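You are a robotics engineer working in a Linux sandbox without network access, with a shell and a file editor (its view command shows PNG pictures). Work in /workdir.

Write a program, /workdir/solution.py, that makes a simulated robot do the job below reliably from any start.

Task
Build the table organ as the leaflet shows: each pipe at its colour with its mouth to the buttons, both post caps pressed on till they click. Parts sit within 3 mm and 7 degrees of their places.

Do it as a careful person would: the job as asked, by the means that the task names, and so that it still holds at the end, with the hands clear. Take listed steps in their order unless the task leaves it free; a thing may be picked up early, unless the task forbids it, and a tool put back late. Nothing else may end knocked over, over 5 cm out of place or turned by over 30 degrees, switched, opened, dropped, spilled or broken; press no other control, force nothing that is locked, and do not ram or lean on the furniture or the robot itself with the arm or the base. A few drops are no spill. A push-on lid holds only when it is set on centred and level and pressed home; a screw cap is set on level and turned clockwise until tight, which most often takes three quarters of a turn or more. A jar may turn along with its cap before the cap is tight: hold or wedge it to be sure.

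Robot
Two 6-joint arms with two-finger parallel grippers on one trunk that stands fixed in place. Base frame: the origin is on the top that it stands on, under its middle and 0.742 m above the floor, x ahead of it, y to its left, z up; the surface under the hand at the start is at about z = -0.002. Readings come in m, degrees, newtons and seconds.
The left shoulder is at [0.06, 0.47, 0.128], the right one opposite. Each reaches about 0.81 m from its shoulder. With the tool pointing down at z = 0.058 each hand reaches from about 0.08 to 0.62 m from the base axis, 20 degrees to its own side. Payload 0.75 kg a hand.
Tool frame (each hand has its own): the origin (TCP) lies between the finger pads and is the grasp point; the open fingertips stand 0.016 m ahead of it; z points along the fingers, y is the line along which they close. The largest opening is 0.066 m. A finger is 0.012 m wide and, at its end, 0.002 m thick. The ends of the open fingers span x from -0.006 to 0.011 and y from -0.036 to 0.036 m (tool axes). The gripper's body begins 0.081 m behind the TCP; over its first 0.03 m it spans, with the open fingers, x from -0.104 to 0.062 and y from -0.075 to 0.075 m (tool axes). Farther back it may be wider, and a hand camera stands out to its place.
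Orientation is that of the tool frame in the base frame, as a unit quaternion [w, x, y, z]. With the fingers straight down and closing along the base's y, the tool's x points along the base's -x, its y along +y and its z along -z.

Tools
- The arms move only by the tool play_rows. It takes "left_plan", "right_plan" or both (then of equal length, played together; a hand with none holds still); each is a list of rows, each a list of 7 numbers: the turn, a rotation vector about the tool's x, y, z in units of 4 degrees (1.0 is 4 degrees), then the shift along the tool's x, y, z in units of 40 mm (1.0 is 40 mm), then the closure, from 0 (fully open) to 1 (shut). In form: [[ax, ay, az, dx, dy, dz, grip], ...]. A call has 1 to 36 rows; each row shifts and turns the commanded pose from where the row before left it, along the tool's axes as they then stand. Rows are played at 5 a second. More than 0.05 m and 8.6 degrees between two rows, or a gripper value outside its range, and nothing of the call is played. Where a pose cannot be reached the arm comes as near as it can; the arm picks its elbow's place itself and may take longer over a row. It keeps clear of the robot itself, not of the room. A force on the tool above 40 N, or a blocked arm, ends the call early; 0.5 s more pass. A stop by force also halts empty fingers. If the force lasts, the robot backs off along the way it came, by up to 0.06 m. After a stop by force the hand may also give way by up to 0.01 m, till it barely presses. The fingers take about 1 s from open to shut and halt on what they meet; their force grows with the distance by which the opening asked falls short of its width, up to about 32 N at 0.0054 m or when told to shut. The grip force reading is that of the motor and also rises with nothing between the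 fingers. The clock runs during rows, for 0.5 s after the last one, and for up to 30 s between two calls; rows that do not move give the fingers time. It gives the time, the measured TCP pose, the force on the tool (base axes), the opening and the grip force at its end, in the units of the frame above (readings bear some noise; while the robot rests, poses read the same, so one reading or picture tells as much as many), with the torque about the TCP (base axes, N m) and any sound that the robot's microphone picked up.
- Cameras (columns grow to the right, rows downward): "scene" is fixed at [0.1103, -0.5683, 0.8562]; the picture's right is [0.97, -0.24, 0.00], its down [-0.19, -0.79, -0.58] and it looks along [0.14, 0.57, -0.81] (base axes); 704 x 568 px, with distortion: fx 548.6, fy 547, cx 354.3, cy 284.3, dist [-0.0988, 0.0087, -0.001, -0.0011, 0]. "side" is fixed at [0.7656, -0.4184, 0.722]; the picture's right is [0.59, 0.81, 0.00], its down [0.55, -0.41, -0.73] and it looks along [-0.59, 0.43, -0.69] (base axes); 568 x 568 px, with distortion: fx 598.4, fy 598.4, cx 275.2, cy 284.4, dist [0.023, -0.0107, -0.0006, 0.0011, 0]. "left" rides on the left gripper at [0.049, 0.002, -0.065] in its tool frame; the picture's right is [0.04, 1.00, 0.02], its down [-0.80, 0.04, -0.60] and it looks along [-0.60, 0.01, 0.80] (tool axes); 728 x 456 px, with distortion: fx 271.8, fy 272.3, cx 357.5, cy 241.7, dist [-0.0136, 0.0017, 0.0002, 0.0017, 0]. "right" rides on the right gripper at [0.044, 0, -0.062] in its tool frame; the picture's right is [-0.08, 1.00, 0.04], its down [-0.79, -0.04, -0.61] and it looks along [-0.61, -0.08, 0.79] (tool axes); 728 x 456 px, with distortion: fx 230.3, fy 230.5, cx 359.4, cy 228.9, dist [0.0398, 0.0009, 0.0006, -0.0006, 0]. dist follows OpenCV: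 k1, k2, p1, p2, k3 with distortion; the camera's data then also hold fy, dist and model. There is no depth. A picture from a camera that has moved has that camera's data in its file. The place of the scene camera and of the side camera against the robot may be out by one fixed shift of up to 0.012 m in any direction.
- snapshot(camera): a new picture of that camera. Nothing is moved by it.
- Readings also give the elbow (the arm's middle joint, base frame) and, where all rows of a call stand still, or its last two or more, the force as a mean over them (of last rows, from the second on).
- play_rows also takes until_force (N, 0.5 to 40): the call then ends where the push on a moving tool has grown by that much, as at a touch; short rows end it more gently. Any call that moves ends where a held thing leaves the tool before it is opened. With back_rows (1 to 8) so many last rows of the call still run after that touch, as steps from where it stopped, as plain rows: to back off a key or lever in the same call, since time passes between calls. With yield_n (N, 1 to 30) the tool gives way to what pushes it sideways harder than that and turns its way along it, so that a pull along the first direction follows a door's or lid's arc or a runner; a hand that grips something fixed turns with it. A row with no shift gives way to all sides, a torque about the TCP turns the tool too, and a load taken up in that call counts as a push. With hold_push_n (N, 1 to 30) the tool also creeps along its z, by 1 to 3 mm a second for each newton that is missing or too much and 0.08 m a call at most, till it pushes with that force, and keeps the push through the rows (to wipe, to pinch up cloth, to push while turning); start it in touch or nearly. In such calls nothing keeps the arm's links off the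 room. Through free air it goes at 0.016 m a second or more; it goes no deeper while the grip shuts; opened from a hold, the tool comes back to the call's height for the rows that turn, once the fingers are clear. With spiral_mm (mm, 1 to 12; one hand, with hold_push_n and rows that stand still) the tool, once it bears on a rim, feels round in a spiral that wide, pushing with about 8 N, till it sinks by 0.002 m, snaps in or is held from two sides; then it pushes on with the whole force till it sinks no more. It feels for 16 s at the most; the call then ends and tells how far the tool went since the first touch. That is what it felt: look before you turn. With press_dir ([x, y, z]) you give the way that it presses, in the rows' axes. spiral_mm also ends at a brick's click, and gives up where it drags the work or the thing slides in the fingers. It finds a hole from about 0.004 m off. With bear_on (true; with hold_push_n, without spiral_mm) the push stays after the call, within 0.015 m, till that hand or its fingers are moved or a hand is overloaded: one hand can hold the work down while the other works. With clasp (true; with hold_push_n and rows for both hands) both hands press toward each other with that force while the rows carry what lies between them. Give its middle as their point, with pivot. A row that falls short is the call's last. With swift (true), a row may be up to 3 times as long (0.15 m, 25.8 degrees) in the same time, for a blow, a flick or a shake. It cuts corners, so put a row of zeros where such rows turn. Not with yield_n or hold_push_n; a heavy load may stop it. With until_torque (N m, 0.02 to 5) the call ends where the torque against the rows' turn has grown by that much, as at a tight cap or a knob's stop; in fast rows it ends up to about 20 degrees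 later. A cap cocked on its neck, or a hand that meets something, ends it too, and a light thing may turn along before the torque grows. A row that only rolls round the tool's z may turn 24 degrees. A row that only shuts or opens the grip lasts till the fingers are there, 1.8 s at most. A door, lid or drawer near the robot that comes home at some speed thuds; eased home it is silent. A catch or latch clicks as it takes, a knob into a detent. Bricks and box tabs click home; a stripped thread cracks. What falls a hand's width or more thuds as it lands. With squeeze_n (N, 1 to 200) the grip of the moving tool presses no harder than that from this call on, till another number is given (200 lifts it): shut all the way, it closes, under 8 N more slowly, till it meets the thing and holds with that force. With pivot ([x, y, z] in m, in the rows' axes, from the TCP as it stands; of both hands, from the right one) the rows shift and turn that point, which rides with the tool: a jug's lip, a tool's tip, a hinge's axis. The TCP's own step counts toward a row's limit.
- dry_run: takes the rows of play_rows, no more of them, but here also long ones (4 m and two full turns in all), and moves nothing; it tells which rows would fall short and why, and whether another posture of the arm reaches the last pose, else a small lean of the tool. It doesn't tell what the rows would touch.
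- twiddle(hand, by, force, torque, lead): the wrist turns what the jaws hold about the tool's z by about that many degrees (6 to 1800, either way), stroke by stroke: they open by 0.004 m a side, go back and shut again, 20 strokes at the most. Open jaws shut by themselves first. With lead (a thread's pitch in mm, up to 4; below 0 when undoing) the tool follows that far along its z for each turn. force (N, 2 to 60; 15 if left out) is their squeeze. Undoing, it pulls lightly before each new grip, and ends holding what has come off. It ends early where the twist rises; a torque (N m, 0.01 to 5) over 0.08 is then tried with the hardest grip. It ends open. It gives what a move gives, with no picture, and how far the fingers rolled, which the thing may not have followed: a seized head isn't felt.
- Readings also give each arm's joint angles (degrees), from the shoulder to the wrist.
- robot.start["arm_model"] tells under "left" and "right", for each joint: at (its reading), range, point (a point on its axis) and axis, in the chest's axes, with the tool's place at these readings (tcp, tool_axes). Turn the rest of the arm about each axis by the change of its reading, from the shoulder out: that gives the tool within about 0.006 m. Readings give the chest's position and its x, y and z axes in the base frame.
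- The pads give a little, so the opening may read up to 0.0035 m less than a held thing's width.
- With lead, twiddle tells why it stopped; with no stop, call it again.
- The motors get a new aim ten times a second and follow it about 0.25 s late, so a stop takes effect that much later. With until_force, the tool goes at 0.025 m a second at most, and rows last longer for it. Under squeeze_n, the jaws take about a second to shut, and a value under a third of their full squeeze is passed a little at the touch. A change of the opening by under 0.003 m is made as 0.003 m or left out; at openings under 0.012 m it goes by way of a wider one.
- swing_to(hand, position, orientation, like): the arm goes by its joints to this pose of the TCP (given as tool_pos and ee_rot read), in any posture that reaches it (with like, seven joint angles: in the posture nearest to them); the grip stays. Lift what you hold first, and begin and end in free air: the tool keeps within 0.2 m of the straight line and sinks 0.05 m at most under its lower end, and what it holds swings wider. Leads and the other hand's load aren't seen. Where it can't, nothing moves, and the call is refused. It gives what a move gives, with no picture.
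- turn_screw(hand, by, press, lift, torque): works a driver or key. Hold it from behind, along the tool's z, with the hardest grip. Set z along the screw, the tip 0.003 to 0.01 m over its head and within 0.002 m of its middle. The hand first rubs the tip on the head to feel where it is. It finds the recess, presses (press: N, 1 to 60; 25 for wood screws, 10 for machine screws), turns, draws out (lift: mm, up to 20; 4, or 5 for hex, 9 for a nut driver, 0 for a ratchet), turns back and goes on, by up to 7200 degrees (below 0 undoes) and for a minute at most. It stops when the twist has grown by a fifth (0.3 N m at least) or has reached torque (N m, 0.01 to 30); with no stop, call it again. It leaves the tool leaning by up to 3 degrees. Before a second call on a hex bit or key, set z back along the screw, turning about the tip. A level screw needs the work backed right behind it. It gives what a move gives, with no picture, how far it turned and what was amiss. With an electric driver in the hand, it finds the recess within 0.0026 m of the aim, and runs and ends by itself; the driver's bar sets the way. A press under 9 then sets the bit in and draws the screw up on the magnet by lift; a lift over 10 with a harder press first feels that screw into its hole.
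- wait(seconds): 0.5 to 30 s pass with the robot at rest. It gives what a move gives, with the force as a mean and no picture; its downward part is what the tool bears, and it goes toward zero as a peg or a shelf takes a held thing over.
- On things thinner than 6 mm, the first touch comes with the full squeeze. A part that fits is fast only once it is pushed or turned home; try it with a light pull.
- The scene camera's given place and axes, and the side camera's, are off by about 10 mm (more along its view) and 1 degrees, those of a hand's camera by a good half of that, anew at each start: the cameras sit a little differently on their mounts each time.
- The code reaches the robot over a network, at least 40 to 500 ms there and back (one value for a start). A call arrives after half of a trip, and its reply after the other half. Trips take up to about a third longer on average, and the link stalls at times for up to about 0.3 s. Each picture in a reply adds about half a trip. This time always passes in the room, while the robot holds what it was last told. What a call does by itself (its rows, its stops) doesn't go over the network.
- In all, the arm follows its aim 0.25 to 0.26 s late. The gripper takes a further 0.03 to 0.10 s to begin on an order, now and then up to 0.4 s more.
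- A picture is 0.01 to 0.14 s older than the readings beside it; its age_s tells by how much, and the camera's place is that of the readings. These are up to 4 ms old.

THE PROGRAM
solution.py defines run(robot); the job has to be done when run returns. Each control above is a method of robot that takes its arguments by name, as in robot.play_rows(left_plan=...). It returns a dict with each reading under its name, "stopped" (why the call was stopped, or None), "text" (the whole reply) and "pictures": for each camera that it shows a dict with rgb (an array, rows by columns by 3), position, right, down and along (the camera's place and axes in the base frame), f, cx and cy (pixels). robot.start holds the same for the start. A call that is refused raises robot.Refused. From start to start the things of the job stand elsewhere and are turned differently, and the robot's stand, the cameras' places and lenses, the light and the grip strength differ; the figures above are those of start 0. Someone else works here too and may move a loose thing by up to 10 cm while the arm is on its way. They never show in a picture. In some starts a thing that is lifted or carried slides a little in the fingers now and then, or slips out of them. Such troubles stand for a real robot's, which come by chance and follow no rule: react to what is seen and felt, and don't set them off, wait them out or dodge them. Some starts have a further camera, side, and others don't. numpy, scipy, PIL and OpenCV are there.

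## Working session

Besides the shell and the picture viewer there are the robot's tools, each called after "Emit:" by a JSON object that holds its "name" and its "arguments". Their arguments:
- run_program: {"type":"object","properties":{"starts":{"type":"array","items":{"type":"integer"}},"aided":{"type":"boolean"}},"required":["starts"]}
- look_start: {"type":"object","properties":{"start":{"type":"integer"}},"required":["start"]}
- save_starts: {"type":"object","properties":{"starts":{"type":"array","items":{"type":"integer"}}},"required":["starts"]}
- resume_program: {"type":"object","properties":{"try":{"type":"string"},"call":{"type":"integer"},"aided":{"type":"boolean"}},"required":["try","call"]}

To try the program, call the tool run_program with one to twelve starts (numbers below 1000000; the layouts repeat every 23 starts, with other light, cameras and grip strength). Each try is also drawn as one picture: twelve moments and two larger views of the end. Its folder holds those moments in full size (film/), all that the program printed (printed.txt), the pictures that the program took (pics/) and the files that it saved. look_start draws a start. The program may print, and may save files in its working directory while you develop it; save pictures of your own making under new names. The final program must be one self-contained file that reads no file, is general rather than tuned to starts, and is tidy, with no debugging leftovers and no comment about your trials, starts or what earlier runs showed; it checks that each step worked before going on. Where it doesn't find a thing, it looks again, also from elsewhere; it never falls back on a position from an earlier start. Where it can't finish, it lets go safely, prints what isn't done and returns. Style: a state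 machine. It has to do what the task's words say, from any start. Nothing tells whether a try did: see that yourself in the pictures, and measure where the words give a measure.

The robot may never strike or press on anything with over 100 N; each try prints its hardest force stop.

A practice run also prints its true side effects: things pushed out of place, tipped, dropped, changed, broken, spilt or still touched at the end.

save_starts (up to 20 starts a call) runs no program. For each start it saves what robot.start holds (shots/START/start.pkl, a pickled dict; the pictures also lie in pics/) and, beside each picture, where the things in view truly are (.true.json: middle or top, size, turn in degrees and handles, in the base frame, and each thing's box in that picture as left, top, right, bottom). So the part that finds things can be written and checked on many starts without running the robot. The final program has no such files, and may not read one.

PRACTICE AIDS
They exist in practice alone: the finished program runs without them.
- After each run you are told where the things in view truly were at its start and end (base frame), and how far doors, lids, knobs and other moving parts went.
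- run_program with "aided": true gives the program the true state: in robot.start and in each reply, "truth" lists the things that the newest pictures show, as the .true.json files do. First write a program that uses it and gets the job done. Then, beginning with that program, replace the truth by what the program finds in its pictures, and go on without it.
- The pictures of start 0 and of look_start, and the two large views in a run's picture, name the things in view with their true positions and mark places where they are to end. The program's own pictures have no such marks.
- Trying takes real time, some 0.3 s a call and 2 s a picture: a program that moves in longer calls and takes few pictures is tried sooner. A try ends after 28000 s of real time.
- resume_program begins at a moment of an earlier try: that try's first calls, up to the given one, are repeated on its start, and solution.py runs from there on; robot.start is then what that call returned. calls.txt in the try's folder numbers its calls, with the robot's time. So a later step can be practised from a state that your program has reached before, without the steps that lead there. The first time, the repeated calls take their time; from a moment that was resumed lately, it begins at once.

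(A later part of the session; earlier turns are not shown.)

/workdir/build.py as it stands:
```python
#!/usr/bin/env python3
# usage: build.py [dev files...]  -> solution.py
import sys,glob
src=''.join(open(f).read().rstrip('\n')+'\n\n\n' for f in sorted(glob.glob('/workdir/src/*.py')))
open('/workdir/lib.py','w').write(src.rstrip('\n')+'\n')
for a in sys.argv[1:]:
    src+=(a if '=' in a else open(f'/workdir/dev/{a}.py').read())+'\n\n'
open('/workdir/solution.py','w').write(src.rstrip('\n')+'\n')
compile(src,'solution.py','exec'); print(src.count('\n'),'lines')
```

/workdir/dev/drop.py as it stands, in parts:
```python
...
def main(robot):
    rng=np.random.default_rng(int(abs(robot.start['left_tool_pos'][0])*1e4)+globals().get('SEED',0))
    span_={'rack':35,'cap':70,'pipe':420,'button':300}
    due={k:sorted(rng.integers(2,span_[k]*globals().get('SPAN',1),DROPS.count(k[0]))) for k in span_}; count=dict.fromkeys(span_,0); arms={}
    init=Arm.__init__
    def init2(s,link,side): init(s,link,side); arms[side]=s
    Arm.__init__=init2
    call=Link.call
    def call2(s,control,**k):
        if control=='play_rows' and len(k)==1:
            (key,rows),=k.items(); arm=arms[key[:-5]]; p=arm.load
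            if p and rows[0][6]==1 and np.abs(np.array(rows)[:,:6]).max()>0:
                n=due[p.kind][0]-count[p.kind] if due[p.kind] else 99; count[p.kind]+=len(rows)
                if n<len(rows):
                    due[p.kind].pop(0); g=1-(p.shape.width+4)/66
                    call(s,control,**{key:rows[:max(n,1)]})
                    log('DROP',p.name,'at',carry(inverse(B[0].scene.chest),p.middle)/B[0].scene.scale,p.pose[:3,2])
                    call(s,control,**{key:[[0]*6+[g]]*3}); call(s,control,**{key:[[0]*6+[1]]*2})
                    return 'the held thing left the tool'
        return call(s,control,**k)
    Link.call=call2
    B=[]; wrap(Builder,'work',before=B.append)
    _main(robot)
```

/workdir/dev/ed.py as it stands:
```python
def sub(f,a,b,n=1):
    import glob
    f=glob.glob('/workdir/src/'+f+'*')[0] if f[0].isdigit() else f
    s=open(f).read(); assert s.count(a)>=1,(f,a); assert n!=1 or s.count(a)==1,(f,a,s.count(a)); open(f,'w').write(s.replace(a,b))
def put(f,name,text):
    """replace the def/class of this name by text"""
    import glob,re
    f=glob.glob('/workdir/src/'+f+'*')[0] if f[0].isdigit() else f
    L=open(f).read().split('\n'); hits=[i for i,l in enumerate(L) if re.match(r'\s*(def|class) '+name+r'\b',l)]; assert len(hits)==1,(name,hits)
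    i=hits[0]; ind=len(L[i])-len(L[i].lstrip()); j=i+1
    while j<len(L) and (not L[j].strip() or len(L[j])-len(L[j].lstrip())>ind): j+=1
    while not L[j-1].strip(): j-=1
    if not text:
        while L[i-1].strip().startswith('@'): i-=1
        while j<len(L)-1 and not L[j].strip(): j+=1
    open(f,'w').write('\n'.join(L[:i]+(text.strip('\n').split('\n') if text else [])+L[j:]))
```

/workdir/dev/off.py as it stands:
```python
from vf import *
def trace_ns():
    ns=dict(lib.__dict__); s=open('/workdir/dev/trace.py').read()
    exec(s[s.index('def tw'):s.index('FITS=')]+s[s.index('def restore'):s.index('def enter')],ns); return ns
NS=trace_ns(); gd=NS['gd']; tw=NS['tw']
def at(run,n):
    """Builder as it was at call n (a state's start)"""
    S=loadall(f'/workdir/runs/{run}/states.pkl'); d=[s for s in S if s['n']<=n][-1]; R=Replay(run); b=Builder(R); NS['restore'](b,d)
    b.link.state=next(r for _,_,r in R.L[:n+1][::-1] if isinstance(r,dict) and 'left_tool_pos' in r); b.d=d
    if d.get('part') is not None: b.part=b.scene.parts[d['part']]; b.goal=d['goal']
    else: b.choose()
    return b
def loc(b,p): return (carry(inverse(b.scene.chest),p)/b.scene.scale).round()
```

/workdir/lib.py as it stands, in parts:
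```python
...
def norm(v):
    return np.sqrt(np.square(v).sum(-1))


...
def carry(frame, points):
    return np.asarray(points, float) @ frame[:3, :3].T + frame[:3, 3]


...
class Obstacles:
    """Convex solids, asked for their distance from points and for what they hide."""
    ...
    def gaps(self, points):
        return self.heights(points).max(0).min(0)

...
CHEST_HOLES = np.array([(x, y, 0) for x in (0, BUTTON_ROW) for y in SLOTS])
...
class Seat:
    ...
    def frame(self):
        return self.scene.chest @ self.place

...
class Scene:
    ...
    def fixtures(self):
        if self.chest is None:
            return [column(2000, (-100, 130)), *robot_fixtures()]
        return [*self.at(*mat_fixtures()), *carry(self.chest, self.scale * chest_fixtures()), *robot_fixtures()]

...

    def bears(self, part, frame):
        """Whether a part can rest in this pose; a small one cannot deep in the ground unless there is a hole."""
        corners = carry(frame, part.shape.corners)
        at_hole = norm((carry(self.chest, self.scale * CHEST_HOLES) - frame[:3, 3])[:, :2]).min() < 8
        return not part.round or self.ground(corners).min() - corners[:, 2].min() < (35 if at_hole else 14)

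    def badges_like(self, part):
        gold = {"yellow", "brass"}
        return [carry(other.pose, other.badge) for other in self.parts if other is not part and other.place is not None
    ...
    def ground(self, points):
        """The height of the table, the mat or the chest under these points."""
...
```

Emit:
{"name": "run_program", "arguments": {"starts": [73,74,75,76,77,78,79,80,86,88], "aided": true}}

```text
start 73: the program ran to its end; ended at 1676 s after 867 calls; force stops 0; side effects: none; picture: runs/029_start73/film.png
truly, at the start (base frame, m): pipe rack middle [0.23, -0.034, 0.012], turned 102.0 degrees; red tipped pipe middle [0.353, 0.288, 0.089], turned 102.0 degrees; organ button middle [0.308, 0.21, 0.018], turned -56.0 degrees; orange tipped pipe middle [0.462, -0.251, 0.08], turned -84.0 degrees; organ button middle [0.262, 0.216, 0.018], turned -173.0 degrees; yellow tipped pipe middle [0.483, -0.352, 0.074], turned 102.0 degrees; organ button middle [0.295, 0.26, 0.018], turned 78.0 degrees; green tipped pipe middle [0.452, -0.2, 0.07], turned 102.0 degrees; organ button middle [0.272, 0.329, 0.018], turned 119.0 degrees; teal tipped pipe middle [0.343, 0.338, 0.063], turned -163.0 degrees; organ button middle [0.352, -0.197, 0.018], turned 176.0 degrees; blue tipped pipe middle [0.473, -0.302, 0.058], turned 102.0 degrees; organ button middle [0.396, -0.254, 0.018], turned 125.0 degrees; purple tipped pipe middle [0.363, 0.237, 0.053], turned 6.0 degrees; organ button middle [0.429, -0.348, 0.018], turned -34.0 degrees; white tipped pipe middle [0.373, 0.186, 0.05], turned 108.0 degrees
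truly, at the end (base frame, m): pipe rack middle [0.376, -0.018, 0.098], turned 102.0 degrees; red tipped pipe middle [0.357, 0.076, 0.12], turned -78.0 degrees; organ button middle [0.297, 0.035, 0.045], turned 97.0 degrees; orange tipped pipe middle [0.362, 0.049, 0.111], turned -78.0 degrees; organ button middle [0.309, -0.018, 0.045], turned 98.0 degrees; yellow tipped pipe middle [0.367, 0.022, 0.105], turned -78.0 degrees; organ button middle [0.303, 0.008, 0.045], turned -133.0 degrees; green tipped pipe middle [0.373, -0.004, 0.101], turned -78.0 degrees; organ button middle [0.292, 0.062, 0.045], turned 43.0 degrees; teal tipped pipe middle [0.378, -0.031, 0.094], turned -78.0 degrees; organ button middle [0.326, -0.098, 0.045], turned 59.0 degrees; blue tipped pipe middle [0.384, -0.058, 0.089], turned -77.0 degrees; organ button middle [0.315, -0.045, 0.045], turned 48.0 degrees; purple tipped pipe middle [0.39, -0.085, 0.084], turned -77.0 degrees; organ button middle [0.32, -0.072, 0.045], turned 25.0 degrees; white tipped pipe middle [0.396, -0.111, 0.081], turned -78.0 degrees
The organ is built.

start 74: the program ran to its end; ended at 1776 s after 860 calls; force stops 0; side effects: none; picture: runs/029_start74/film.png
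truly, at the start (base frame, m): pipe rack middle [0.232, -0.058, 0.01], turned 104.0 degrees; red tipped pipe middle [0.447, -0.267, 0.091], turned -169.0 degrees; organ button middle [0.327, 0.175, 0.017], turned -124.0 degrees; orange tipped pipe middle [0.383, 0.195, 0.082], turned -76.0 degrees; organ button middle [0.293, 0.23, 0.017], turned 92.0 degrees; yellow tipped pipe middle [0.462, -0.373, 0.075], turned -88.0 degrees; organ button middle [0.308, 0.273, 0.017], turned 73.0 degrees; green tipped pipe middle [0.361, 0.356, 0.07], turned 14.0 degrees; organ button middle [0.309, 0.311, 0.017], turned -67.0 degrees; teal tipped pipe middle [0.368, 0.302, 0.064], turned -76.0 degrees; organ button middle [0.372, -0.202, 0.017], turned 137.0 degrees; blue tipped pipe middle [0.376, 0.249, 0.058], turned 12.0 degrees; organ button middle [0.34, -0.281, 0.017], turned 156.0 degrees; purple tipped pipe middle [0.454, -0.32, 0.053], turned 98.0 degrees; organ button middle [0.392, -0.282, 0.017], turned -101.0 degrees; white tipped pipe middle [0.44, -0.213, 0.05], turned 104.0 degrees
truly, at the end (base frame, m): pipe rack middle [0.374, -0.01, 0.101], turned 98.0 degrees; red tipped pipe middle [0.36, 0.089, 0.123], turned -82.0 degrees; organ button middle [0.293, 0.08, 0.045], turned -4.0 degrees; orange tipped pipe middle [0.364, 0.06, 0.114], turned -82.0 degrees; organ button middle [0.304, -0.006, 0.045], turned 62.0 degrees; yellow tipped pipe middle [0.368, 0.032, 0.107], turned -82.0 degrees; organ button middle [0.3, 0.023, 0.045], turned 11.0 degrees; green tipped pipe middle [0.372, 0.004, 0.103], turned -82.0 degrees; organ button middle [0.296, 0.052, 0.045], turned -142.0 degrees; teal tipped pipe middle [0.376, -0.025, 0.096], turned -82.0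 degrees; organ button middle [0.315, -0.09, 0.045], turned 15.0 degrees; blue tipped pipe middle [0.379, -0.053, 0.091], turned -82.0 degrees; organ button middle [0.307, -0.034, 0.045], turned -114.0 degrees; purple tipped pipe middle [0.383, -0.081, 0.085], turned -82.0 degrees; organ button middle [0.311, -0.062, 0.045], turned -72.0 degrees; white tipped pipe middle [0.387, -0.108, 0.083], turned -82.0 degrees
The organ is built.

start 75: the program ran to its end; ended at 1796 s after 921 calls; force stops 0; side effects: none; picture: runs/029_start75/film.png
truly, at the start (base frame, m): pipe rack middle [0.277, 0.08, 0.017], turned 96.0 degrees; red tipped pipe middle [0.431, 0.381, 0.096], turned 95.0 degrees; organ button middle [0.406, 0.249, 0.023], turned -105.0 degrees; orange tipped pipe middle [0.441, 0.276, 0.087], turned -177.0 degrees; organ button middle [0.314, 0.305, 0.023], turned -159.0 degrees; yellow tipped pipe middle [0.489, -0.233, 0.08], turned 95.0 degrees; organ button middle [0.282, 0.327, 0.023], turned -177.0 degrees; green tipped pipe middle [0.427, 0.434, 0.076], turned 101.0 degrees; organ button middle [0.343, 0.455, 0.023], turned 149.0 degrees; teal tipped pipe middle [0.484, -0.18, 0.069], turned -177.0 degrees; organ button middle [0.416, -0.108, 0.023], turned -50.0 degrees; blue tipped pipe middle [0.436, 0.329, 0.064], turned 95.0 degrees; organ button middle [0.347, -0.209, 0.023], turned 179.0 degrees; purple tipped pipe middle [0.494, -0.286, 0.059], turned 101.0 degrees; organ button middle [0.402, -0.237, 0.023], turned 101.0 degrees; white tipped pipe middle [0.479, -0.127, 0.056], turned 95.0 degrees
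truly, at the end (base frame, m): pipe rack middle [0.425, 0.071, 0.105], turned 95.0 degrees; red tipped pipe middle [0.417, 0.168, 0.128], turned -85.0 degrees; organ button middle [0.35, 0.162, 0.051], turned -61.0 degrees; orange tipped pipe middle [0.42, 0.141, 0.119], turned -85.0 degrees; organ button middle [0.355, 0.107, 0.051], turned -39.0 degrees; yellow tipped pipe middle [0.422, 0.113, 0.112], turned -85.0 degrees; organ button middle [0.357, 0.079, 0.051], turned -58.0 degrees; green tipped pipe middle [0.425, 0.085, 0.108], turned -85.0 degrees; organ button middle [0.353, 0.135, 0.051], turned -61.0 degrees; teal tipped pipe middle [0.427, 0.057, 0.101], turned -85.0 degrees; organ button middle [0.367, -0.032, 0.051], turned -65.0 degrees; blue tipped pipe middle [0.429, 0.029, 0.096], turned -85.0 degrees; organ button middle [0.36, 0.052, 0.051], turned -76.0 degrees; purple tipped pipe middle [0.432, 0.001, 0.09], turned -85.0 degrees; organ button middle [0.362, 0.024, 0.051], turned -3.0 degrees; white tipped pipe middle [0.433, -0.027, 0.088], turned -85.0 degrees
The organ is built.

start 76: the program ran to its end; ended at 1756 s after 849 calls; force stops 0; side effects: none; picture: runs/029_start76/film.png
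truly, at the start (base frame, m): pipe rack middle [0.242, 0.017, 0.011], turned 91.0 degrees; red tipped pipe middle [0.437, -0.248, 0.092], turned -88.0 degrees; organ button middle [0.34, 0.207, 0.017], turned 155.0 degrees; orange tipped pipe middle [0.42, 0.274, 0.083], turned -82.0 degrees; organ button middle [0.361, 0.25, 0.017], turned -124.0 degrees; yellow tipped pipe middle [0.422, 0.219, 0.075], turned -178.0 degrees; organ button middle [0.31, 0.324, 0.017], turned -147.0 degrees; green tipped pipe middle [0.441, -0.356, 0.071], turned 8.0 degrees; organ button middle [0.311, 0.419, 0.017], turned 60.0 degrees; teal tipped pipe middle [0.439, -0.302, 0.065], turned 92.0 degrees; organ button middle [0.346, -0.194, 0.017], turned -171.0 degrees; blue tipped pipe middle [0.436, -0.194, 0.059], turned -93.0 degrees; organ button middle [0.376, -0.263, 0.017], turned -89.0 degrees; purple tipped pipe middle [0.419, 0.328, 0.054], turned 176.0 degrees; organ button middle [0.362, -0.297, 0.017], turned 86.0 degrees; white tipped pipe middle [0.417, 0.382, 0.051], turned 92.0 degrees
truly, at the end (base frame, m): pipe rack middle [0.393, 0.014, 0.102], turned 92.0 degrees; red tipped pipe middle [0.389, 0.114, 0.124], turned -88.0 degrees; organ button middle [0.321, 0.082, 0.046], turned 155.0 degrees; orange tipped pipe middle [0.39, 0.085, 0.115], turned -88.0 degrees; organ button middle [0.322, 0.054, 0.046], turned -34.0 degrees; yellow tipped pipe middle [0.391, 0.056, 0.108], turned -88.0 degrees; organ button middle [0.323, 0.025, 0.046], turned 5.0 degrees; green tipped pipe middle [0.392, 0.028, 0.104], turned -88.0 degrees; organ button middle [0.32, 0.111, 0.046], turned -104.0 degrees; teal tipped pipe middle [0.394, -0.001, 0.097], turned -88.0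 degrees; organ button middle [0.328, -0.089, 0.046], turned -96.0 degrees; blue tipped pipe middle [0.394, -0.029, 0.092], turned -88.0 degrees; organ button middle [0.325, -0.032, 0.046], turned -42.0 degrees; purple tipped pipe middle [0.396, -0.058, 0.086], turned -88.0 degrees; organ button middle [0.324, -0.003, 0.046], turned -33.0 degrees; white tipped pipe middle [0.397, -0.086, 0.084], turned -88.0 degrees
Setback: the brass cap was not seen in its place
The organ is built.

start 77: the program ran to its end; ended at 1778 s after 903 calls; force stops 0; side effects: none; picture: runs/029_start77/film.png
truly, at the start (base frame, m): pipe rack middle [0.258, 0.084, 0.017], turned 94.0 degrees; red tipped pipe middle [0.465, -0.155, 0.095], turned -86.0 degrees; organ button middle [0.38, 0.305, 0.023], turned 168.0 degrees; orange tipped pipe middle [0.429, 0.4, 0.086], turned -88.0 degrees; organ button middle [0.345, 0.36, 0.023], turned 28.0 degrees; yellow tipped pipe middle [0.435, 0.296, 0.079], turned 94.0 degrees; organ button middle [0.324, 0.393, 0.023], turned 2.0 degrees; green tipped pipe middle [0.425, 0.452, 0.076], turned 94.0 degrees; organ button middle [0.305, 0.515, 0.016], turned 164.0 degrees; teal tipped pipe middle [0.471, -0.26, 0.069], turned 94.0 degrees; organ button middle [0.373, -0.09, 0.023], turned -7.0 degrees; blue tipped pipe middle [0.432, 0.348, 0.064], turned 178.0 degrees; organ button middle [0.425, -0.159, 0.023], turned -154.0 degrees; purple tipped pipe middle [0.468, -0.208, 0.058], turned 94.0 degrees; organ button middle [0.332, -0.211, 0.023], turned -143.0 degrees; white tipped pipe middle [0.461, -0.103, 0.056], turned 94.0 degrees
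truly, at the end (base frame, m): pipe rack middle [0.41, 0.096, 0.105], turned -86.0 degrees; red tipped pipe middle [0.403, 0.193, 0.127], turned -86.0 degrees; orange tipped pipe middle [0.405, 0.166, 0.118], turned -86.0 degrees; organ button middle [0.341, 0.133, 0.051], turned 121.0 degrees; yellow tipped pipe middle [0.407, 0.138, 0.111], turned -86.0 degrees; organ button middle [0.343, 0.106, 0.051], turned 122.0 degrees; green tipped pipe middle [0.409, 0.111, 0.107], turned -86.0 degrees; organ button middle [0.337, 0.188, 0.051], turned -30.0 degrees; teal tipped pipe middle [0.412, 0.083, 0.1], turned -86.0 degrees; organ button middle [0.352, -0.004, 0.051], turned -52.0 degrees; blue tipped pipe middle [0.413, 0.055, 0.095], turned -86.0 degrees; organ button middle [0.35, 0.023, 0.051], turned -137.0 degrees; purple tipped pipe middle [0.416, 0.028, 0.09], turned -86.0 degrees; organ button middle [0.345, 0.078, 0.051], turned -67.0 degrees; white tipped pipe middle [0.418, 0.001, 0.087], turned -86.0 degrees; organ button middle [0.347, 0.05, 0.051], turned 14.0 degrees
The organ is built.

start 78: the program ran to its end; ended at 1728 s after 848 calls; force stops 0; side effects: none; picture: runs/029_start78/film.png
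truly, at the start (base frame, m): pipe rack middle [0.228, 0.002, 0.014], turned 92.0 degrees; red tipped pipe middle [0.42, 0.188, 0.092], turned 90.0 degrees; organ button middle [0.37, 0.226, 0.02], turned -160.0 degrees; orange tipped pipe middle [0.422, -0.267, 0.083], turned 90.0 degrees; organ button middle [0.315, 0.24, 0.02], turned -78.0 degrees; yellow tipped pipe middle [0.42, 0.293, 0.076], turned -84.0 degrees; organ button middle [0.35, 0.323, 0.02], turned 85.0 degrees; green tipped pipe middle [0.42, 0.346, 0.072], turned 90.0 degrees; organ button middle [0.468, 0.418, 0.012], turned -68.0 degrees; teal tipped pipe middle [0.422, -0.319, 0.066], turned 174.0 degrees; organ button middle [0.368, -0.236, 0.02], turned -86.0 degrees; blue tipped pipe middle [0.422, -0.214, 0.061], turned 90.0 degrees; organ button middle [0.294, -0.269, 0.02], turned -165.0 degrees; purple tipped pipe middle [0.422, -0.372, 0.055], turned -6.0 degrees; organ button middle [0.339, -0.329, 0.02], turned -130.0 degrees; white tipped pipe middle [0.42, 0.241, 0.053], turned 6.0 degrees
truly, at the end (base frame, m): pipe rack middle [0.388, -0.012, 0.102], turned 90.0 degrees; red tipped pipe middle [0.387, 0.085, 0.124], turned -90.0 degrees; organ button middle [0.32, 0.057, 0.048], turned -174.0 degrees; orange tipped pipe middle [0.388, 0.057, 0.115], turned -90.0 degrees; organ button middle [0.32, 0.001, 0.048], turned -168.0 degrees; yellow tipped pipe middle [0.387, 0.03, 0.108], turned -90.0 degrees; organ button middle [0.32, 0.029, 0.048], turned -155.0 degrees; green tipped pipe middle [0.387, 0.002, 0.104], turned -90.0 degrees; organ button middle [0.32, 0.085, 0.048], turned 128.0 degrees; teal tipped pipe middle [0.388, -0.026, 0.097], turned -90.0 degrees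; organ button middle [0.32, -0.082, 0.048], turned -71.0 degrees; blue tipped pipe middle [0.388, -0.053, 0.092], turned -90.0 degrees; organ button middle [0.32, -0.026, 0.048], turned 61.0 degrees; purple tipped pipe middle [0.388, -0.082, 0.087], turned -90.0 degrees; organ button middle [0.32, -0.054, 0.048], turned 125.0 degrees; white tipped pipe middle [0.387, -0.109, 0.084], turned -90.0 degrees
The organ is built.

start 79: the program ran to its end; ended at 1628 s after 854 calls; force stops 0; side effects: none; picture: runs/029_start79/film.png
truly, at the start (base frame, m): pipe rack middle [0.248, -0.045, 0.016], turned 92.0 degrees; red tipped pipe middle [0.447, -0.293, 0.095], turned 93.0 degrees; organ button middle [0.314, 0.154, 0.023], turned 89.0 degrees; orange tipped pipe middle [0.413, 0.265, 0.086], turned 2.0 degrees; organ button middle [0.259, 0.205, 0.023], turned 8.0 degrees; yellow tipped pipe middle [0.416, 0.213, 0.079], turned -175.0 degrees; organ button middle [0.379, 0.246, 0.023], turned -166.0 degrees; green tipped pipe middle [0.419, 0.16, 0.075], turned 88.0 degrees; organ button middle [0.375, 0.325, 0.023], turned -175.0 degrees; teal tipped pipe middle [0.444, -0.241, 0.069], turned 93.0 degrees; organ button middle [0.364, -0.265, 0.023], turned 149.0 degrees; blue tipped pipe middle [0.454, -0.398, 0.063], turned 93.0 degrees; organ button middle [0.342, -0.3, 0.023], turned -114.0 degrees; purple tipped pipe middle [0.41, 0.318, 0.058], turned 9.0 degrees; organ button middle [0.382, -0.298, 0.023], turned 132.0 degrees; white tipped pipe middle [0.45, -0.346, 0.055], turned 99.0 degrees
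truly, at the end (base frame, m): pipe rack middle [0.394, -0.04, 0.104], turned 92.0 degrees; red tipped pipe middle [0.391, 0.057, 0.126], turned -88.0 degrees; organ button middle [0.325, 0.0, 0.05], turned 179.0 degrees; orange tipped pipe middle [0.392, 0.029, 0.118], turned -88.0 degrees; organ button middle [0.327, -0.029, 0.05], turned -39.0 degrees; yellow tipped pipe middle [0.393, 0.002, 0.111], turned -88.0 degrees; organ button middle [0.325, 0.027, 0.05], turned 175.0 degrees; green tipped pipe middle [0.394, -0.026, 0.107], turned -88.0 degrees; organ button middle [0.324, 0.055, 0.05], turned 108.0 degrees; teal tipped pipe middle [0.394, -0.054, 0.1], turned -88.0 degrees; organ button middle [0.329, -0.112, 0.05], turned 27.0 degrees; blue tipped pipe middle [0.395, -0.082, 0.095], turned -88.0 degrees; organ button middle [0.327, -0.056, 0.05], turned 169.0 degrees; purple tipped pipe middle [0.396, -0.109, 0.09], turned -88.0 degrees; organ button middle [0.328, -0.084, 0.05], turned 44.0 degrees; white tipped pipe middle [0.397, -0.137, 0.087], turned -88.0 degrees
The organ is built.

start 80: the program ran to its end; ended at 2073 s after 945 calls; force stops 0; side effects: none; picture: runs/029_start80/film.png
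truly, at the start (base frame, m): pipe rack middle [0.256, -0.026, 0.01], turned -89.0 degrees; red tipped pipe middle [0.443, 0.146, 0.086], turned -8.0 degrees; organ button middle [0.319, 0.15, 0.016], turned -80.0 degrees; orange tipped pipe middle [0.421, -0.399, 0.078], turned -86.0 degrees; organ button middle [0.371, 0.204, 0.016], turned 65.0 degrees; yellow tipped pipe middle [0.425, -0.296, 0.071], turned 88.0 degrees; organ button middle [0.362, 0.263, 0.016], turned 151.0 degrees; green tipped pipe middle [0.449, 0.3, 0.067], turned 90.0 degrees; organ button middle [0.402, 0.316, 0.016], turned -97.0 degrees; teal tipped pipe middle [0.423, -0.348, 0.061], turned 89.0 degrees; organ button middle [0.354, -0.216, 0.016], turned 25.0 degrees; blue tipped pipe middle [0.447, 0.249, 0.056], turned 175.0 degrees; organ button middle [0.291, -0.287, 0.016], turned 71.0 degrees; purple tipped pipe middle [0.445, 0.197, 0.05], turned 176.0 degrees; organ button middle [0.356, -0.333, 0.016], turned 33.0 degrees; white tipped pipe middle [0.427, -0.245, 0.048], turned 4.0 degrees
truly, at the end (base frame, m): pipe rack middle [0.403, -0.051, 0.096], turned -91.0 degrees; red tipped pipe middle [0.405, 0.043, 0.117], turned -91.0 degrees; organ button middle [0.339, 0.018, 0.043], turned -140.0 degrees; orange tipped pipe middle [0.404, 0.017, 0.109], turned -92.0 degrees; organ button middle [0.339, -0.009, 0.043], turned 156.0 degrees; yellow tipped pipe middle [0.403, -0.011, 0.102], turned -91.0 degrees; organ button middle [0.338, -0.036, 0.043], turned -74.0 degrees; green tipped pipe middle [0.403, -0.038, 0.098], turned -92.0 degrees; organ button middle [0.34, 0.045, 0.043], turned 129.0 degrees; teal tipped pipe middle [0.402, -0.065, 0.092], turned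 -91.0 degrees; organ button middle [0.336, -0.118, 0.043], turned -65.0 degrees; blue tipped pipe middle [0.402, -0.091, 0.086], turned -92.0 degrees; organ button middle [0.337, -0.063, 0.043], turned 132.0 degrees; purple tipped pipe middle [0.401, -0.119, 0.081], turned -91.0 degrees; organ button middle [0.336, -0.09, 0.043], turned 139.0 degrees; white tipped pipe middle [0.4, -0.146, 0.079], turned -91.0 degrees
Setback: the brass cap cannot be taken where it is
The organ is built.

start 86: the program ran to its end; ended at 1865 s after 900 calls; force stops 0; side effects: none; picture: runs/029_start86/film.png
truly, at the start (base frame, m): pipe rack middle [0.227, -0.028, 0.014], turned 99.0 degrees; red tipped pipe middle [0.473, -0.311, 0.096], turned 99.0 degrees; organ button middle [0.347, 0.171, 0.021], turned -71.0 degrees; orange tipped pipe middle [0.481, -0.365, 0.086], turned 99.0 degrees; organ button middle [0.311, 0.249, 0.021], turned -31.0 degrees; yellow tipped pipe middle [0.392, 0.209, 0.079], turned -75.0 degrees; organ button middle [0.229, 0.28, 0.021], turned -89.0 degrees; green tipped pipe middle [0.366, 0.371, 0.075], turned -75.0 degrees; organ button middle [0.302, 0.354, 0.021], turned 24.0 degrees; teal tipped pipe middle [0.456, -0.203, 0.068], turned 105.0 degrees; organ button middle [0.43, -0.173, 0.021], turned -134.0 degrees; blue tipped pipe middle [0.464, -0.257, 0.063], turned -177.0 degrees; organ button middle [0.4, -0.239, 0.021], turned 175.0 degrees; purple tipped pipe middle [0.383, 0.263, 0.057], turned 15.0 degrees; organ button middle [0.405, -0.33, 0.021], turned -48.0 degrees; white tipped pipe middle [0.375, 0.317, 0.055], turned 99.0 degrees
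truly, at the end (base frame, m): pipe rack middle [0.388, -0.001, 0.105], turned 98.0 degrees; red tipped pipe middle [0.374, 0.099, 0.128], turned -82.0 degrees; organ button middle [0.305, 0.089, 0.049], turned 2.0 degrees; orange tipped pipe middle [0.378, 0.07, 0.119], turned -82.0 degrees; organ button middle [0.313, 0.032, 0.049], turned 59.0 degrees; yellow tipped pipe middle [0.382, 0.041, 0.112], turned -82.0 degrees; organ button middle [0.317, 0.004, 0.049], turned 90.0 degrees; green tipped pipe middle [0.386, 0.013, 0.108], turned -82.0 degrees; organ button middle [0.31, 0.061, 0.049], turned -37.0 degrees; teal tipped pipe middle [0.391, -0.015, 0.101], turned -82.0 degrees; organ button middle [0.333, -0.111, 0.049], turned -180.0 degrees; blue tipped pipe middle [0.395, -0.044, 0.096], turned -82.0 degrees; organ button middle [0.325, -0.054, 0.049], turned 87.0 degrees; purple tipped pipe middle [0.398, -0.072, 0.09], turned -82.0 degrees; organ button middle [0.321, -0.025, 0.049], turned 58.0 degrees; white tipped pipe middle [0.403, -0.101, 0.087], turned -82.0 degrees
Setback: the orange pipe was not seen in its place
The organ is built.

start 88: the program ran to its end; ended at 2069 s after 1079 calls; force stops 0; side effects: none; picture: runs/029_start88/film.png
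truly, at the start (base frame, m): pipe rack middle [0.275, 0.018, 0.01], turned 83.0 degrees; red tipped pipe middle [0.445, -0.216, 0.087], turned 84.0 degrees; organ button middle [0.44, 0.194, 0.016], turned -29.0 degrees; orange tipped pipe middle [0.435, -0.321, 0.079], turned -90.0 degrees; organ button middle [0.413, 0.235, 0.016], turned -150.0 degrees; yellow tipped pipe middle [0.43, -0.373, 0.072], turned -90.0 degrees; organ button middle [0.344, 0.283, 0.016], turned 96.0 degrees; green tipped pipe middle [0.49, 0.233, 0.068], turned -9.0 degrees; organ button middle [0.407, 0.424, 0.008], turned -144.0 degrees; teal tipped pipe middle [0.501, 0.337, 0.061], turned 84.0 degrees; organ button middle [0.341, -0.206, 0.016], turned 76.0 degrees; blue tipped pipe middle [0.44, -0.269, 0.056], turned 88.0 degrees; organ button middle [0.383, -0.265, 0.016], turned -122.0 degrees; purple tipped pipe middle [0.485, 0.181, 0.051], turned 84.0 degrees; organ button middle [0.364, -0.316, 0.016], turned -50.0 degrees; white tipped pipe middle [0.496, 0.285, 0.048], turned 84.0 degrees
truly, at the end (base frame, m): pipe rack middle [0.429, -0.016, 0.097], turned -94.0 degrees; red tipped pipe middle [0.435, 0.08, 0.119], turned -94.0 degrees; organ button middle [0.367, 0.057, 0.043], turned -72.0 degrees; orange tipped pipe middle [0.434, 0.052, 0.11], turned -94.0 degrees; organ button middle [0.365, 0.03, 0.043], turned -59.0 degrees; yellow tipped pipe middle [0.431, 0.025, 0.103], turned -94.0 degrees; organ button middle [0.363, 0.002, 0.043], turned 38.0 degrees; green tipped pipe middle [0.43, -0.002, 0.099], turned -94.0 degrees; organ button middle [0.369, 0.085, 0.043], turned 53.0 degrees; teal tipped pipe middle [0.428, -0.029, 0.093], turned -94.0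 degrees; organ button middle [0.359, -0.053, 0.043], turned -42.0 degrees; blue tipped pipe middle [0.426, -0.058, 0.087], turned -94.0 degrees; organ button middle [0.357, -0.08, 0.043], turned -90.0 degrees; purple tipped pipe middle [0.423, -0.085, 0.082], turned -94.0 degrees; organ button middle [0.361, -0.025, 0.043], turned -140.0 degrees; white tipped pipe middle [0.421, -0.112, 0.08], turned -94.0 degrees
Setback: the right arm was stopped: stopped in row 8 (right hand): the held thing left the tool; the commanded pose is now the measured one
Setback: the brass cap cannot be taken where it is
Setback: the brass cap was not seen in its place
Setback: the brass cap was not seen in its place
Setback: the brass cap was not seen in its place
Setback: the purple pipe was not seen in its place
The organ is built.
```

```bash
cd /workdir; ./sb $(cd runs; ls -d 029_*) | cut -c1-130; n=$(grep "cannot be taken" runs/029_start80/log.txt | head -1 | awk '{print $1}'); ./lg 029_start80 $((n-8)) $((n+40)) "TEXT|travel|  sight|  line|measure|SETBACK chain" | cut -c1-130 | head -30; grep "spot brass" runs/029_start80/log.txt runs/029_start88/log.txt | cut -c1-130
```

```text
== 029_start73 867 1676.5 cpu 103.83 The organ is built.
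== 029_start74 860 1776.4 cpu 103.09 The organ is built.
== 029_start75 921 1795.9 cpu 104.54 The organ is built.
== 029_start76 849 1755.4 cpu 102.79 The organ is built.
150   SETBACK pick the brass cap was not seen in its place
== 029_start77 903 1778.2 cpu 104.22 The organ is built.
== 029_start78 848 1727.7 cpu 106.66 The organ is built.
== 029_start79 854 1627.8 cpu 101.02 The organ is built.
== 029_start80 945 2072.8 cpu 112.98 The organ is built.
234   SETBACK chain no way was found to bring the brass cap to its seat
238   SETBACK chain no way was found to bring the brass cap to its seat
238   SETBACK chain no way was found to bring the brass cap to its seat
238   SETBACK chain no way was found to bring the brass cap to its seat
238   SETBACK pick the brass cap cannot be taken where it is
== 029_start86 900 1864.7 cpu 107.45 The organ is built.
325   SETBACK pick the orange pipe was not seen in its place
== 029_start88 1079 2069.0 cpu 130.57 The organ is built.
165   SETBACK play the right arm was stopped: stopped in row 8 (right hand): the held thing left the tool; the commanded
231   SETBACK chain no way was found to bring the brass cap to its seat
231   SETBACK chain no way was found to bring the brass cap to its seat
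231   SETBACK chain no way was found to bring the brass cap to its seat
231   SETBACK pick the brass cap cannot be taken where it is
257   SETBACK pick the brass cap was not seen in its place
269   SETBACK chain no way was found to bring the brass cap to its seat
269   SETBACK chain no way was found to bring the brass cap to its seat
274   SETBACK pick the brass cap was not seen in its place
299   SETBACK pick the brass cap was not seen in its place
701   SETBACK pick the purple pipe was not seen in its place
165   STOPPED play_rows stopped in row 8 (right hand): the held thing left the tool; the commanded pose is now the measured one
233 p69 press True 11 [1.3, -0.8, 27.4] moved [-3.3 1.4 -1.2]
234 p69 STATE pick right cap cpu 41
234 p69 chain r(h9 p-120 a180) resting r(h9 p-45 a180)
238 p70 confirm True [-4.1 -15.1 2.7] [8.5 -2.0 -78.7] [-242.9 -352.4 -42.7]
238 p70 STATE pick right cap cpu 43
238 p70 SETBACK pick the brass cap cannot be taken where it is
238 p70 STATE recover right cap cpu 44
245 p71 board [-0.1 0.7 0. 0. 0. 0.0]
248 p72 confirm False [0. 0. 0.] [0. 0. 0.] [-243.2 -352.9 -42.7]
251 p73 confirm False [0. 0. 0.] [0. 0. 0.] [-243.2 -352.9 -42.7]
251 p73 STATE find right cap cpu 46
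257 p75 spot brass cap False [-262. -250. -41.] [-0.4 -0.8 0.0] 
260 p76 confirm True [0.2 0.6 -1.9] [4.8 -2.5 0.4] [-261.5 -249.6 -42.4]
260 p76 STATE pick right cap cpu 47
260 p76 chain r(h9 p-105 a180) resting r(h9 p-45 a180)
264 p77 confirm True [-0.1 0.5 -1.5] [0.1 -0.1 0.2] [-261.7 -249.0 -44.0]
267 p77 grip r 15.40
268 p77 STATE plan right cap cpu 48
269 p78 chain r(h12 p-104 a-180) resting r(h9 p-45 a180)
269 p78 STATE lay_down right cap cpu 49
275 p78 STATE pick right cap cpu 49
275 p78 chain r(h9 p-45 a180)
278 p79 confirm True [0.2 4.8 0.1] [1.6 1.4 -0.2] [-150.2 -151.1 -35.6]
runs/029_start80/log.txt: 116  250.9 p36  spot brass cap False [-184.  351.  -35.] [-0.97  0.25 -0.04] 
runs/029_start80/log.txt: 116  250.9 p36  spot brass cap False [-247. -328.  -47.] [-0.2  -0.98  0.  ] 
runs/029_start80/log.txt: 257  550.8 p75  spot brass cap False [-262. -250.  -41.] [-0.46 -0.88  0.06] 
runs/029_start88/log.txt: 117  237.8 p36  spot brass cap False [-218. -276.  -36.] [ 0.52 -0.86  0.03] 
runs/029_start88/log.txt: 117  237.8 p36  spot brass cap False [ 77. 113.  14.] [ 0.21  0.97 -0.08] 
runs/029_start88/log.txt: 250  461.5 p71  spot brass cap False [-68. 187. -15.] [0.08 0.99 0.13] 
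runs/029_start88/log.txt: 292  533.2 p82  spot brass cap False [-65. 197. -12.] [-0.99  0.09 -0.1 ] 
runs/029_start88/log.txt: 310  561.3 p87  spot brass cap False [ 21. 221.   7.] [-0.5  -0.86  0.04] 
runs/029_start88/log.txt: 321  581.9 p90  spot brass cap False [-238.  290.  -43.] [ 0.02 -0.07  1.  ] 
```

```bash
cd /workdir && n=$(grep "left the tool" runs/029_start88/log.txt | head -1 | awk '{print $1}'); ./lg 029_start88 $((n-10)) $((n+190)) "TEXT|travel|  sight|  line|measure|SETBACK chain|board| NO" | cut -c1-120 | head -70
```

```text
155 p48 spot white button True [-108. -451. -53.] [-0.0 0. 1.] 
155 p48 STATE pick rack cpu 36
155 p48 chain r(h4 p20 a90)
159 p49 confirm True [0.0 -0.2 0.1] [0.1 -0.0 -0.0] [-170.6 16.9 -36.8]
162 p49 grip r 41.20
163 p49 STATE plan rack cpu 36
164 p50 chain r(h5 p20 a90)
164 p50 STATE present rack cpu 36
165 p50 STATE recover rack cpu 36
173 p51 STATE find rack cpu 37
179 p53 spot dark rack True [-92. 18. -0.] [-0. -0. 1.] 
184 p54 confirm True [-0.1 0.0 0.1] [-0.0 -0.0 0.1] [-92. 18.3 0.1]
184 p54 STATE pick rack cpu 38
184 p54 chain l(h4 p10 a-90) resting r(h4 p-20 a90)
188 p55 confirm True [-0.3 -0.0 -0.1] [-0. 0.2 -0.0] [-92.3 18.2 -0.0]
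191 p55 grip l 41.20
192 p55 STATE plan rack cpu 39
193 p56 chain l(h6 p10 a-90) resting r(h4 p-20 a90)
193 p56 STATE lay_down rack cpu 39
199 p56 STATE pick rack cpu 39
199 p56 chain r(h4 p20 a-90)
205 p57 confirm True [0.2 0.4 -0.7] [0.1 -0.1 -0.0] [-157.7 0.4 -36.7]
208 p57 grip r 41.20
209 p57 STATE plan rack cpu 39
210 p58 chain r(h4 p20 a-90)
210 p58 STATE present rack cpu 39
217 p60 STATE lower rack cpu 40
225 p62 feel moved [-0.0 -0.9 -18.1] False
227 p64 STATE release rack cpu 41
229 p64 STATE inspect rack cpu 41
231 p66 STATE pick left cap cpu 42
231 p66 SETBACK pick the brass cap cannot be taken where it is
231 p66 STATE recover left cap cpu 43
241 p68 confirm False [0. 0. 0.] [0. 0. 0.] [76.7 112.7 14.3]
244 p69 confirm False [0. 0. 0.] [0. 0. 0.] [76.7 112.7 14.3]
244 p69 STATE find left cap cpu 44
250 p71 spot brass cap False [-68. 187. -15.] [0.0 0.9 0.1] 
253 p72 confirm True [-3.4 3.7 -14.8] [-5.6 0.3 0.9] [-71.7 190.8 -29.1]
253 p72 STATE pick left cap cpu 46
253 p72 chain l(h9 p-60 a180)
257 p73 confirm False [0. 0. 0.] [0. 0. 0.] [-71.7 190.8 -29.1]
257 p73 SETBACK pick the brass cap was not seen in its place
257 p73 STATE recover left cap cpu 47
266 p75 confirm False [0. 0. 0.] [0. 0. 0.] [-71.8 190.7 -29.1]
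269 p76 confirm True [1.1 -0.3 -0.9] [-14.4 1.0 -1.3] [-70.9 190.7 -27.3]
269 p76 STATE pick left cap cpu 49
269 p76 chain l(h9 p105 a-0) resting l(h9 p45 a-0)
274 p77 confirm False [0. 0. 0.] [0. 0. 0.] [-70.9 190.7 -27.3]
274 p77 SETBACK pick the brass cap was not seen in its place
274 p77 STATE recover left cap cpu 52
283 p79 confirm False [0. 0. 0.] [0. 0. 0.] [-70.6 191. -27.3]
286 p80 confirm False [0. 0. 0.] [0. 0. 0.] [-70.6 191. -27.3]
286 p80 STATE find left cap cpu 53
292 p82 spot brass cap False [-65. 197. -12.] [-0.9 0.0 -0.1] 
295 p83 confirm True [-6.9 5.4 -14.7] [10.3 12.8 -89.6] [-83.7 190.8 -30.7]
295 p83 STATE pick left cap cpu 55
295 p83 chain l(h9 p-75 a150)
299 p84 confirm False [0. 0. 0.] [0. 0. 0.] [-83.7 190.8 -30.7]
299 p84 SETBACK pick the brass cap was not seen in its place
299 p84 STATE recover left cap cpu 56
310 p87 spot brass cap False [21. 221. 7.] [-0.5 -0.8 0.0] 
315 p88 confirm False [0. 0. 0.] [0. 0. 0.] [20.5 220.5 7.4]
318 p89 confirm False [0. 0. 0.] [0. 0. 0.] [20.5 220.5 7.4]
321 p90 spot brass cap False [-238. 290. -43.] [0.0 -0.0 1.] 
324 p91 confirm True [-4.7 4.3 -3.5] [-4.9 -3.7 -0.1] [-243.0 293.6 -46.9]
324 p91 STATE pick left cap cpu 60
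324 p91 chain l(h9 p-15 a-30)
328 p92 confirm True [1.3 0.3 -1.8] [-0.0 2.1 -0.0] [-242.1 294.1 -48.9]
331 p92 grip l 15.50
332 p92 STATE plan left cap cpu 61
```

```bash
cd /workdir && ./py dev/vf.py 029_start88 4 300 72:60 76:60 83:60 91:60
```

```text
(no output)
```

View /workdir/tmp/m.png

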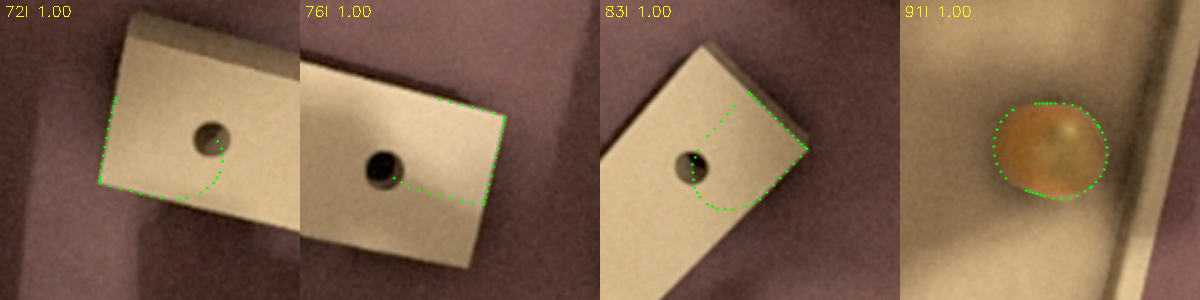

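```bash
cd /workdir && cat > tmp/e8.py <<'EOF'
from ed import *
put('30','bears','''
    def bears(self, part, frame):
        """Whether a part can rest in this pose; a small one cannot in a fixture, save with its stem in a hole."""
        corners = carry(frame, part.shape.corners)
        at_hole = norm((carry(self.chest, self.scale * CHEST_HOLES) - frame[:3, 3])[:, :2]).min() < 8
        sunk = self.ground(corners).min() - corners[:, 2].min() > (35 if at_hole else 14)
        return not part.round or not sunk and Obstacles(self.fixtures()).gaps(carry(frame, [part.badge]))[0] > 3
''')
sub('/workdir/dev/drop.py',"rng.integers(2,span_[k]","rng.integers(globals().get('FROM',2),span_[k]")
EOF
./py tmp/e8.py; python3 build.py rec trace drop "TMAX=750; ORDER='r'; DROPS='r'; SEED=1; FROM=11; SPAN=0.52"; ./py dev/cc.py cap $(cd runs; ls -d 025_* 029_*) | awk 'NF>6 || /no/ || $NF!~/^d[012]/'
```

```text
2598 lines
025_start46 lying 0 63:79 64:2 65:3 66:2 grip 68:4 69:no 70:5 71:1 d0.2
025_start56 lying 17 47:4 48:3 49:0 d0.0
025_start58 lying 3 58:3 d3.1
029_start86 lying 3 58:90 59:3 60:0 d0.0
029_start88 up 80 84:no 88:no 89:no 91:no 92:no d174.3
```

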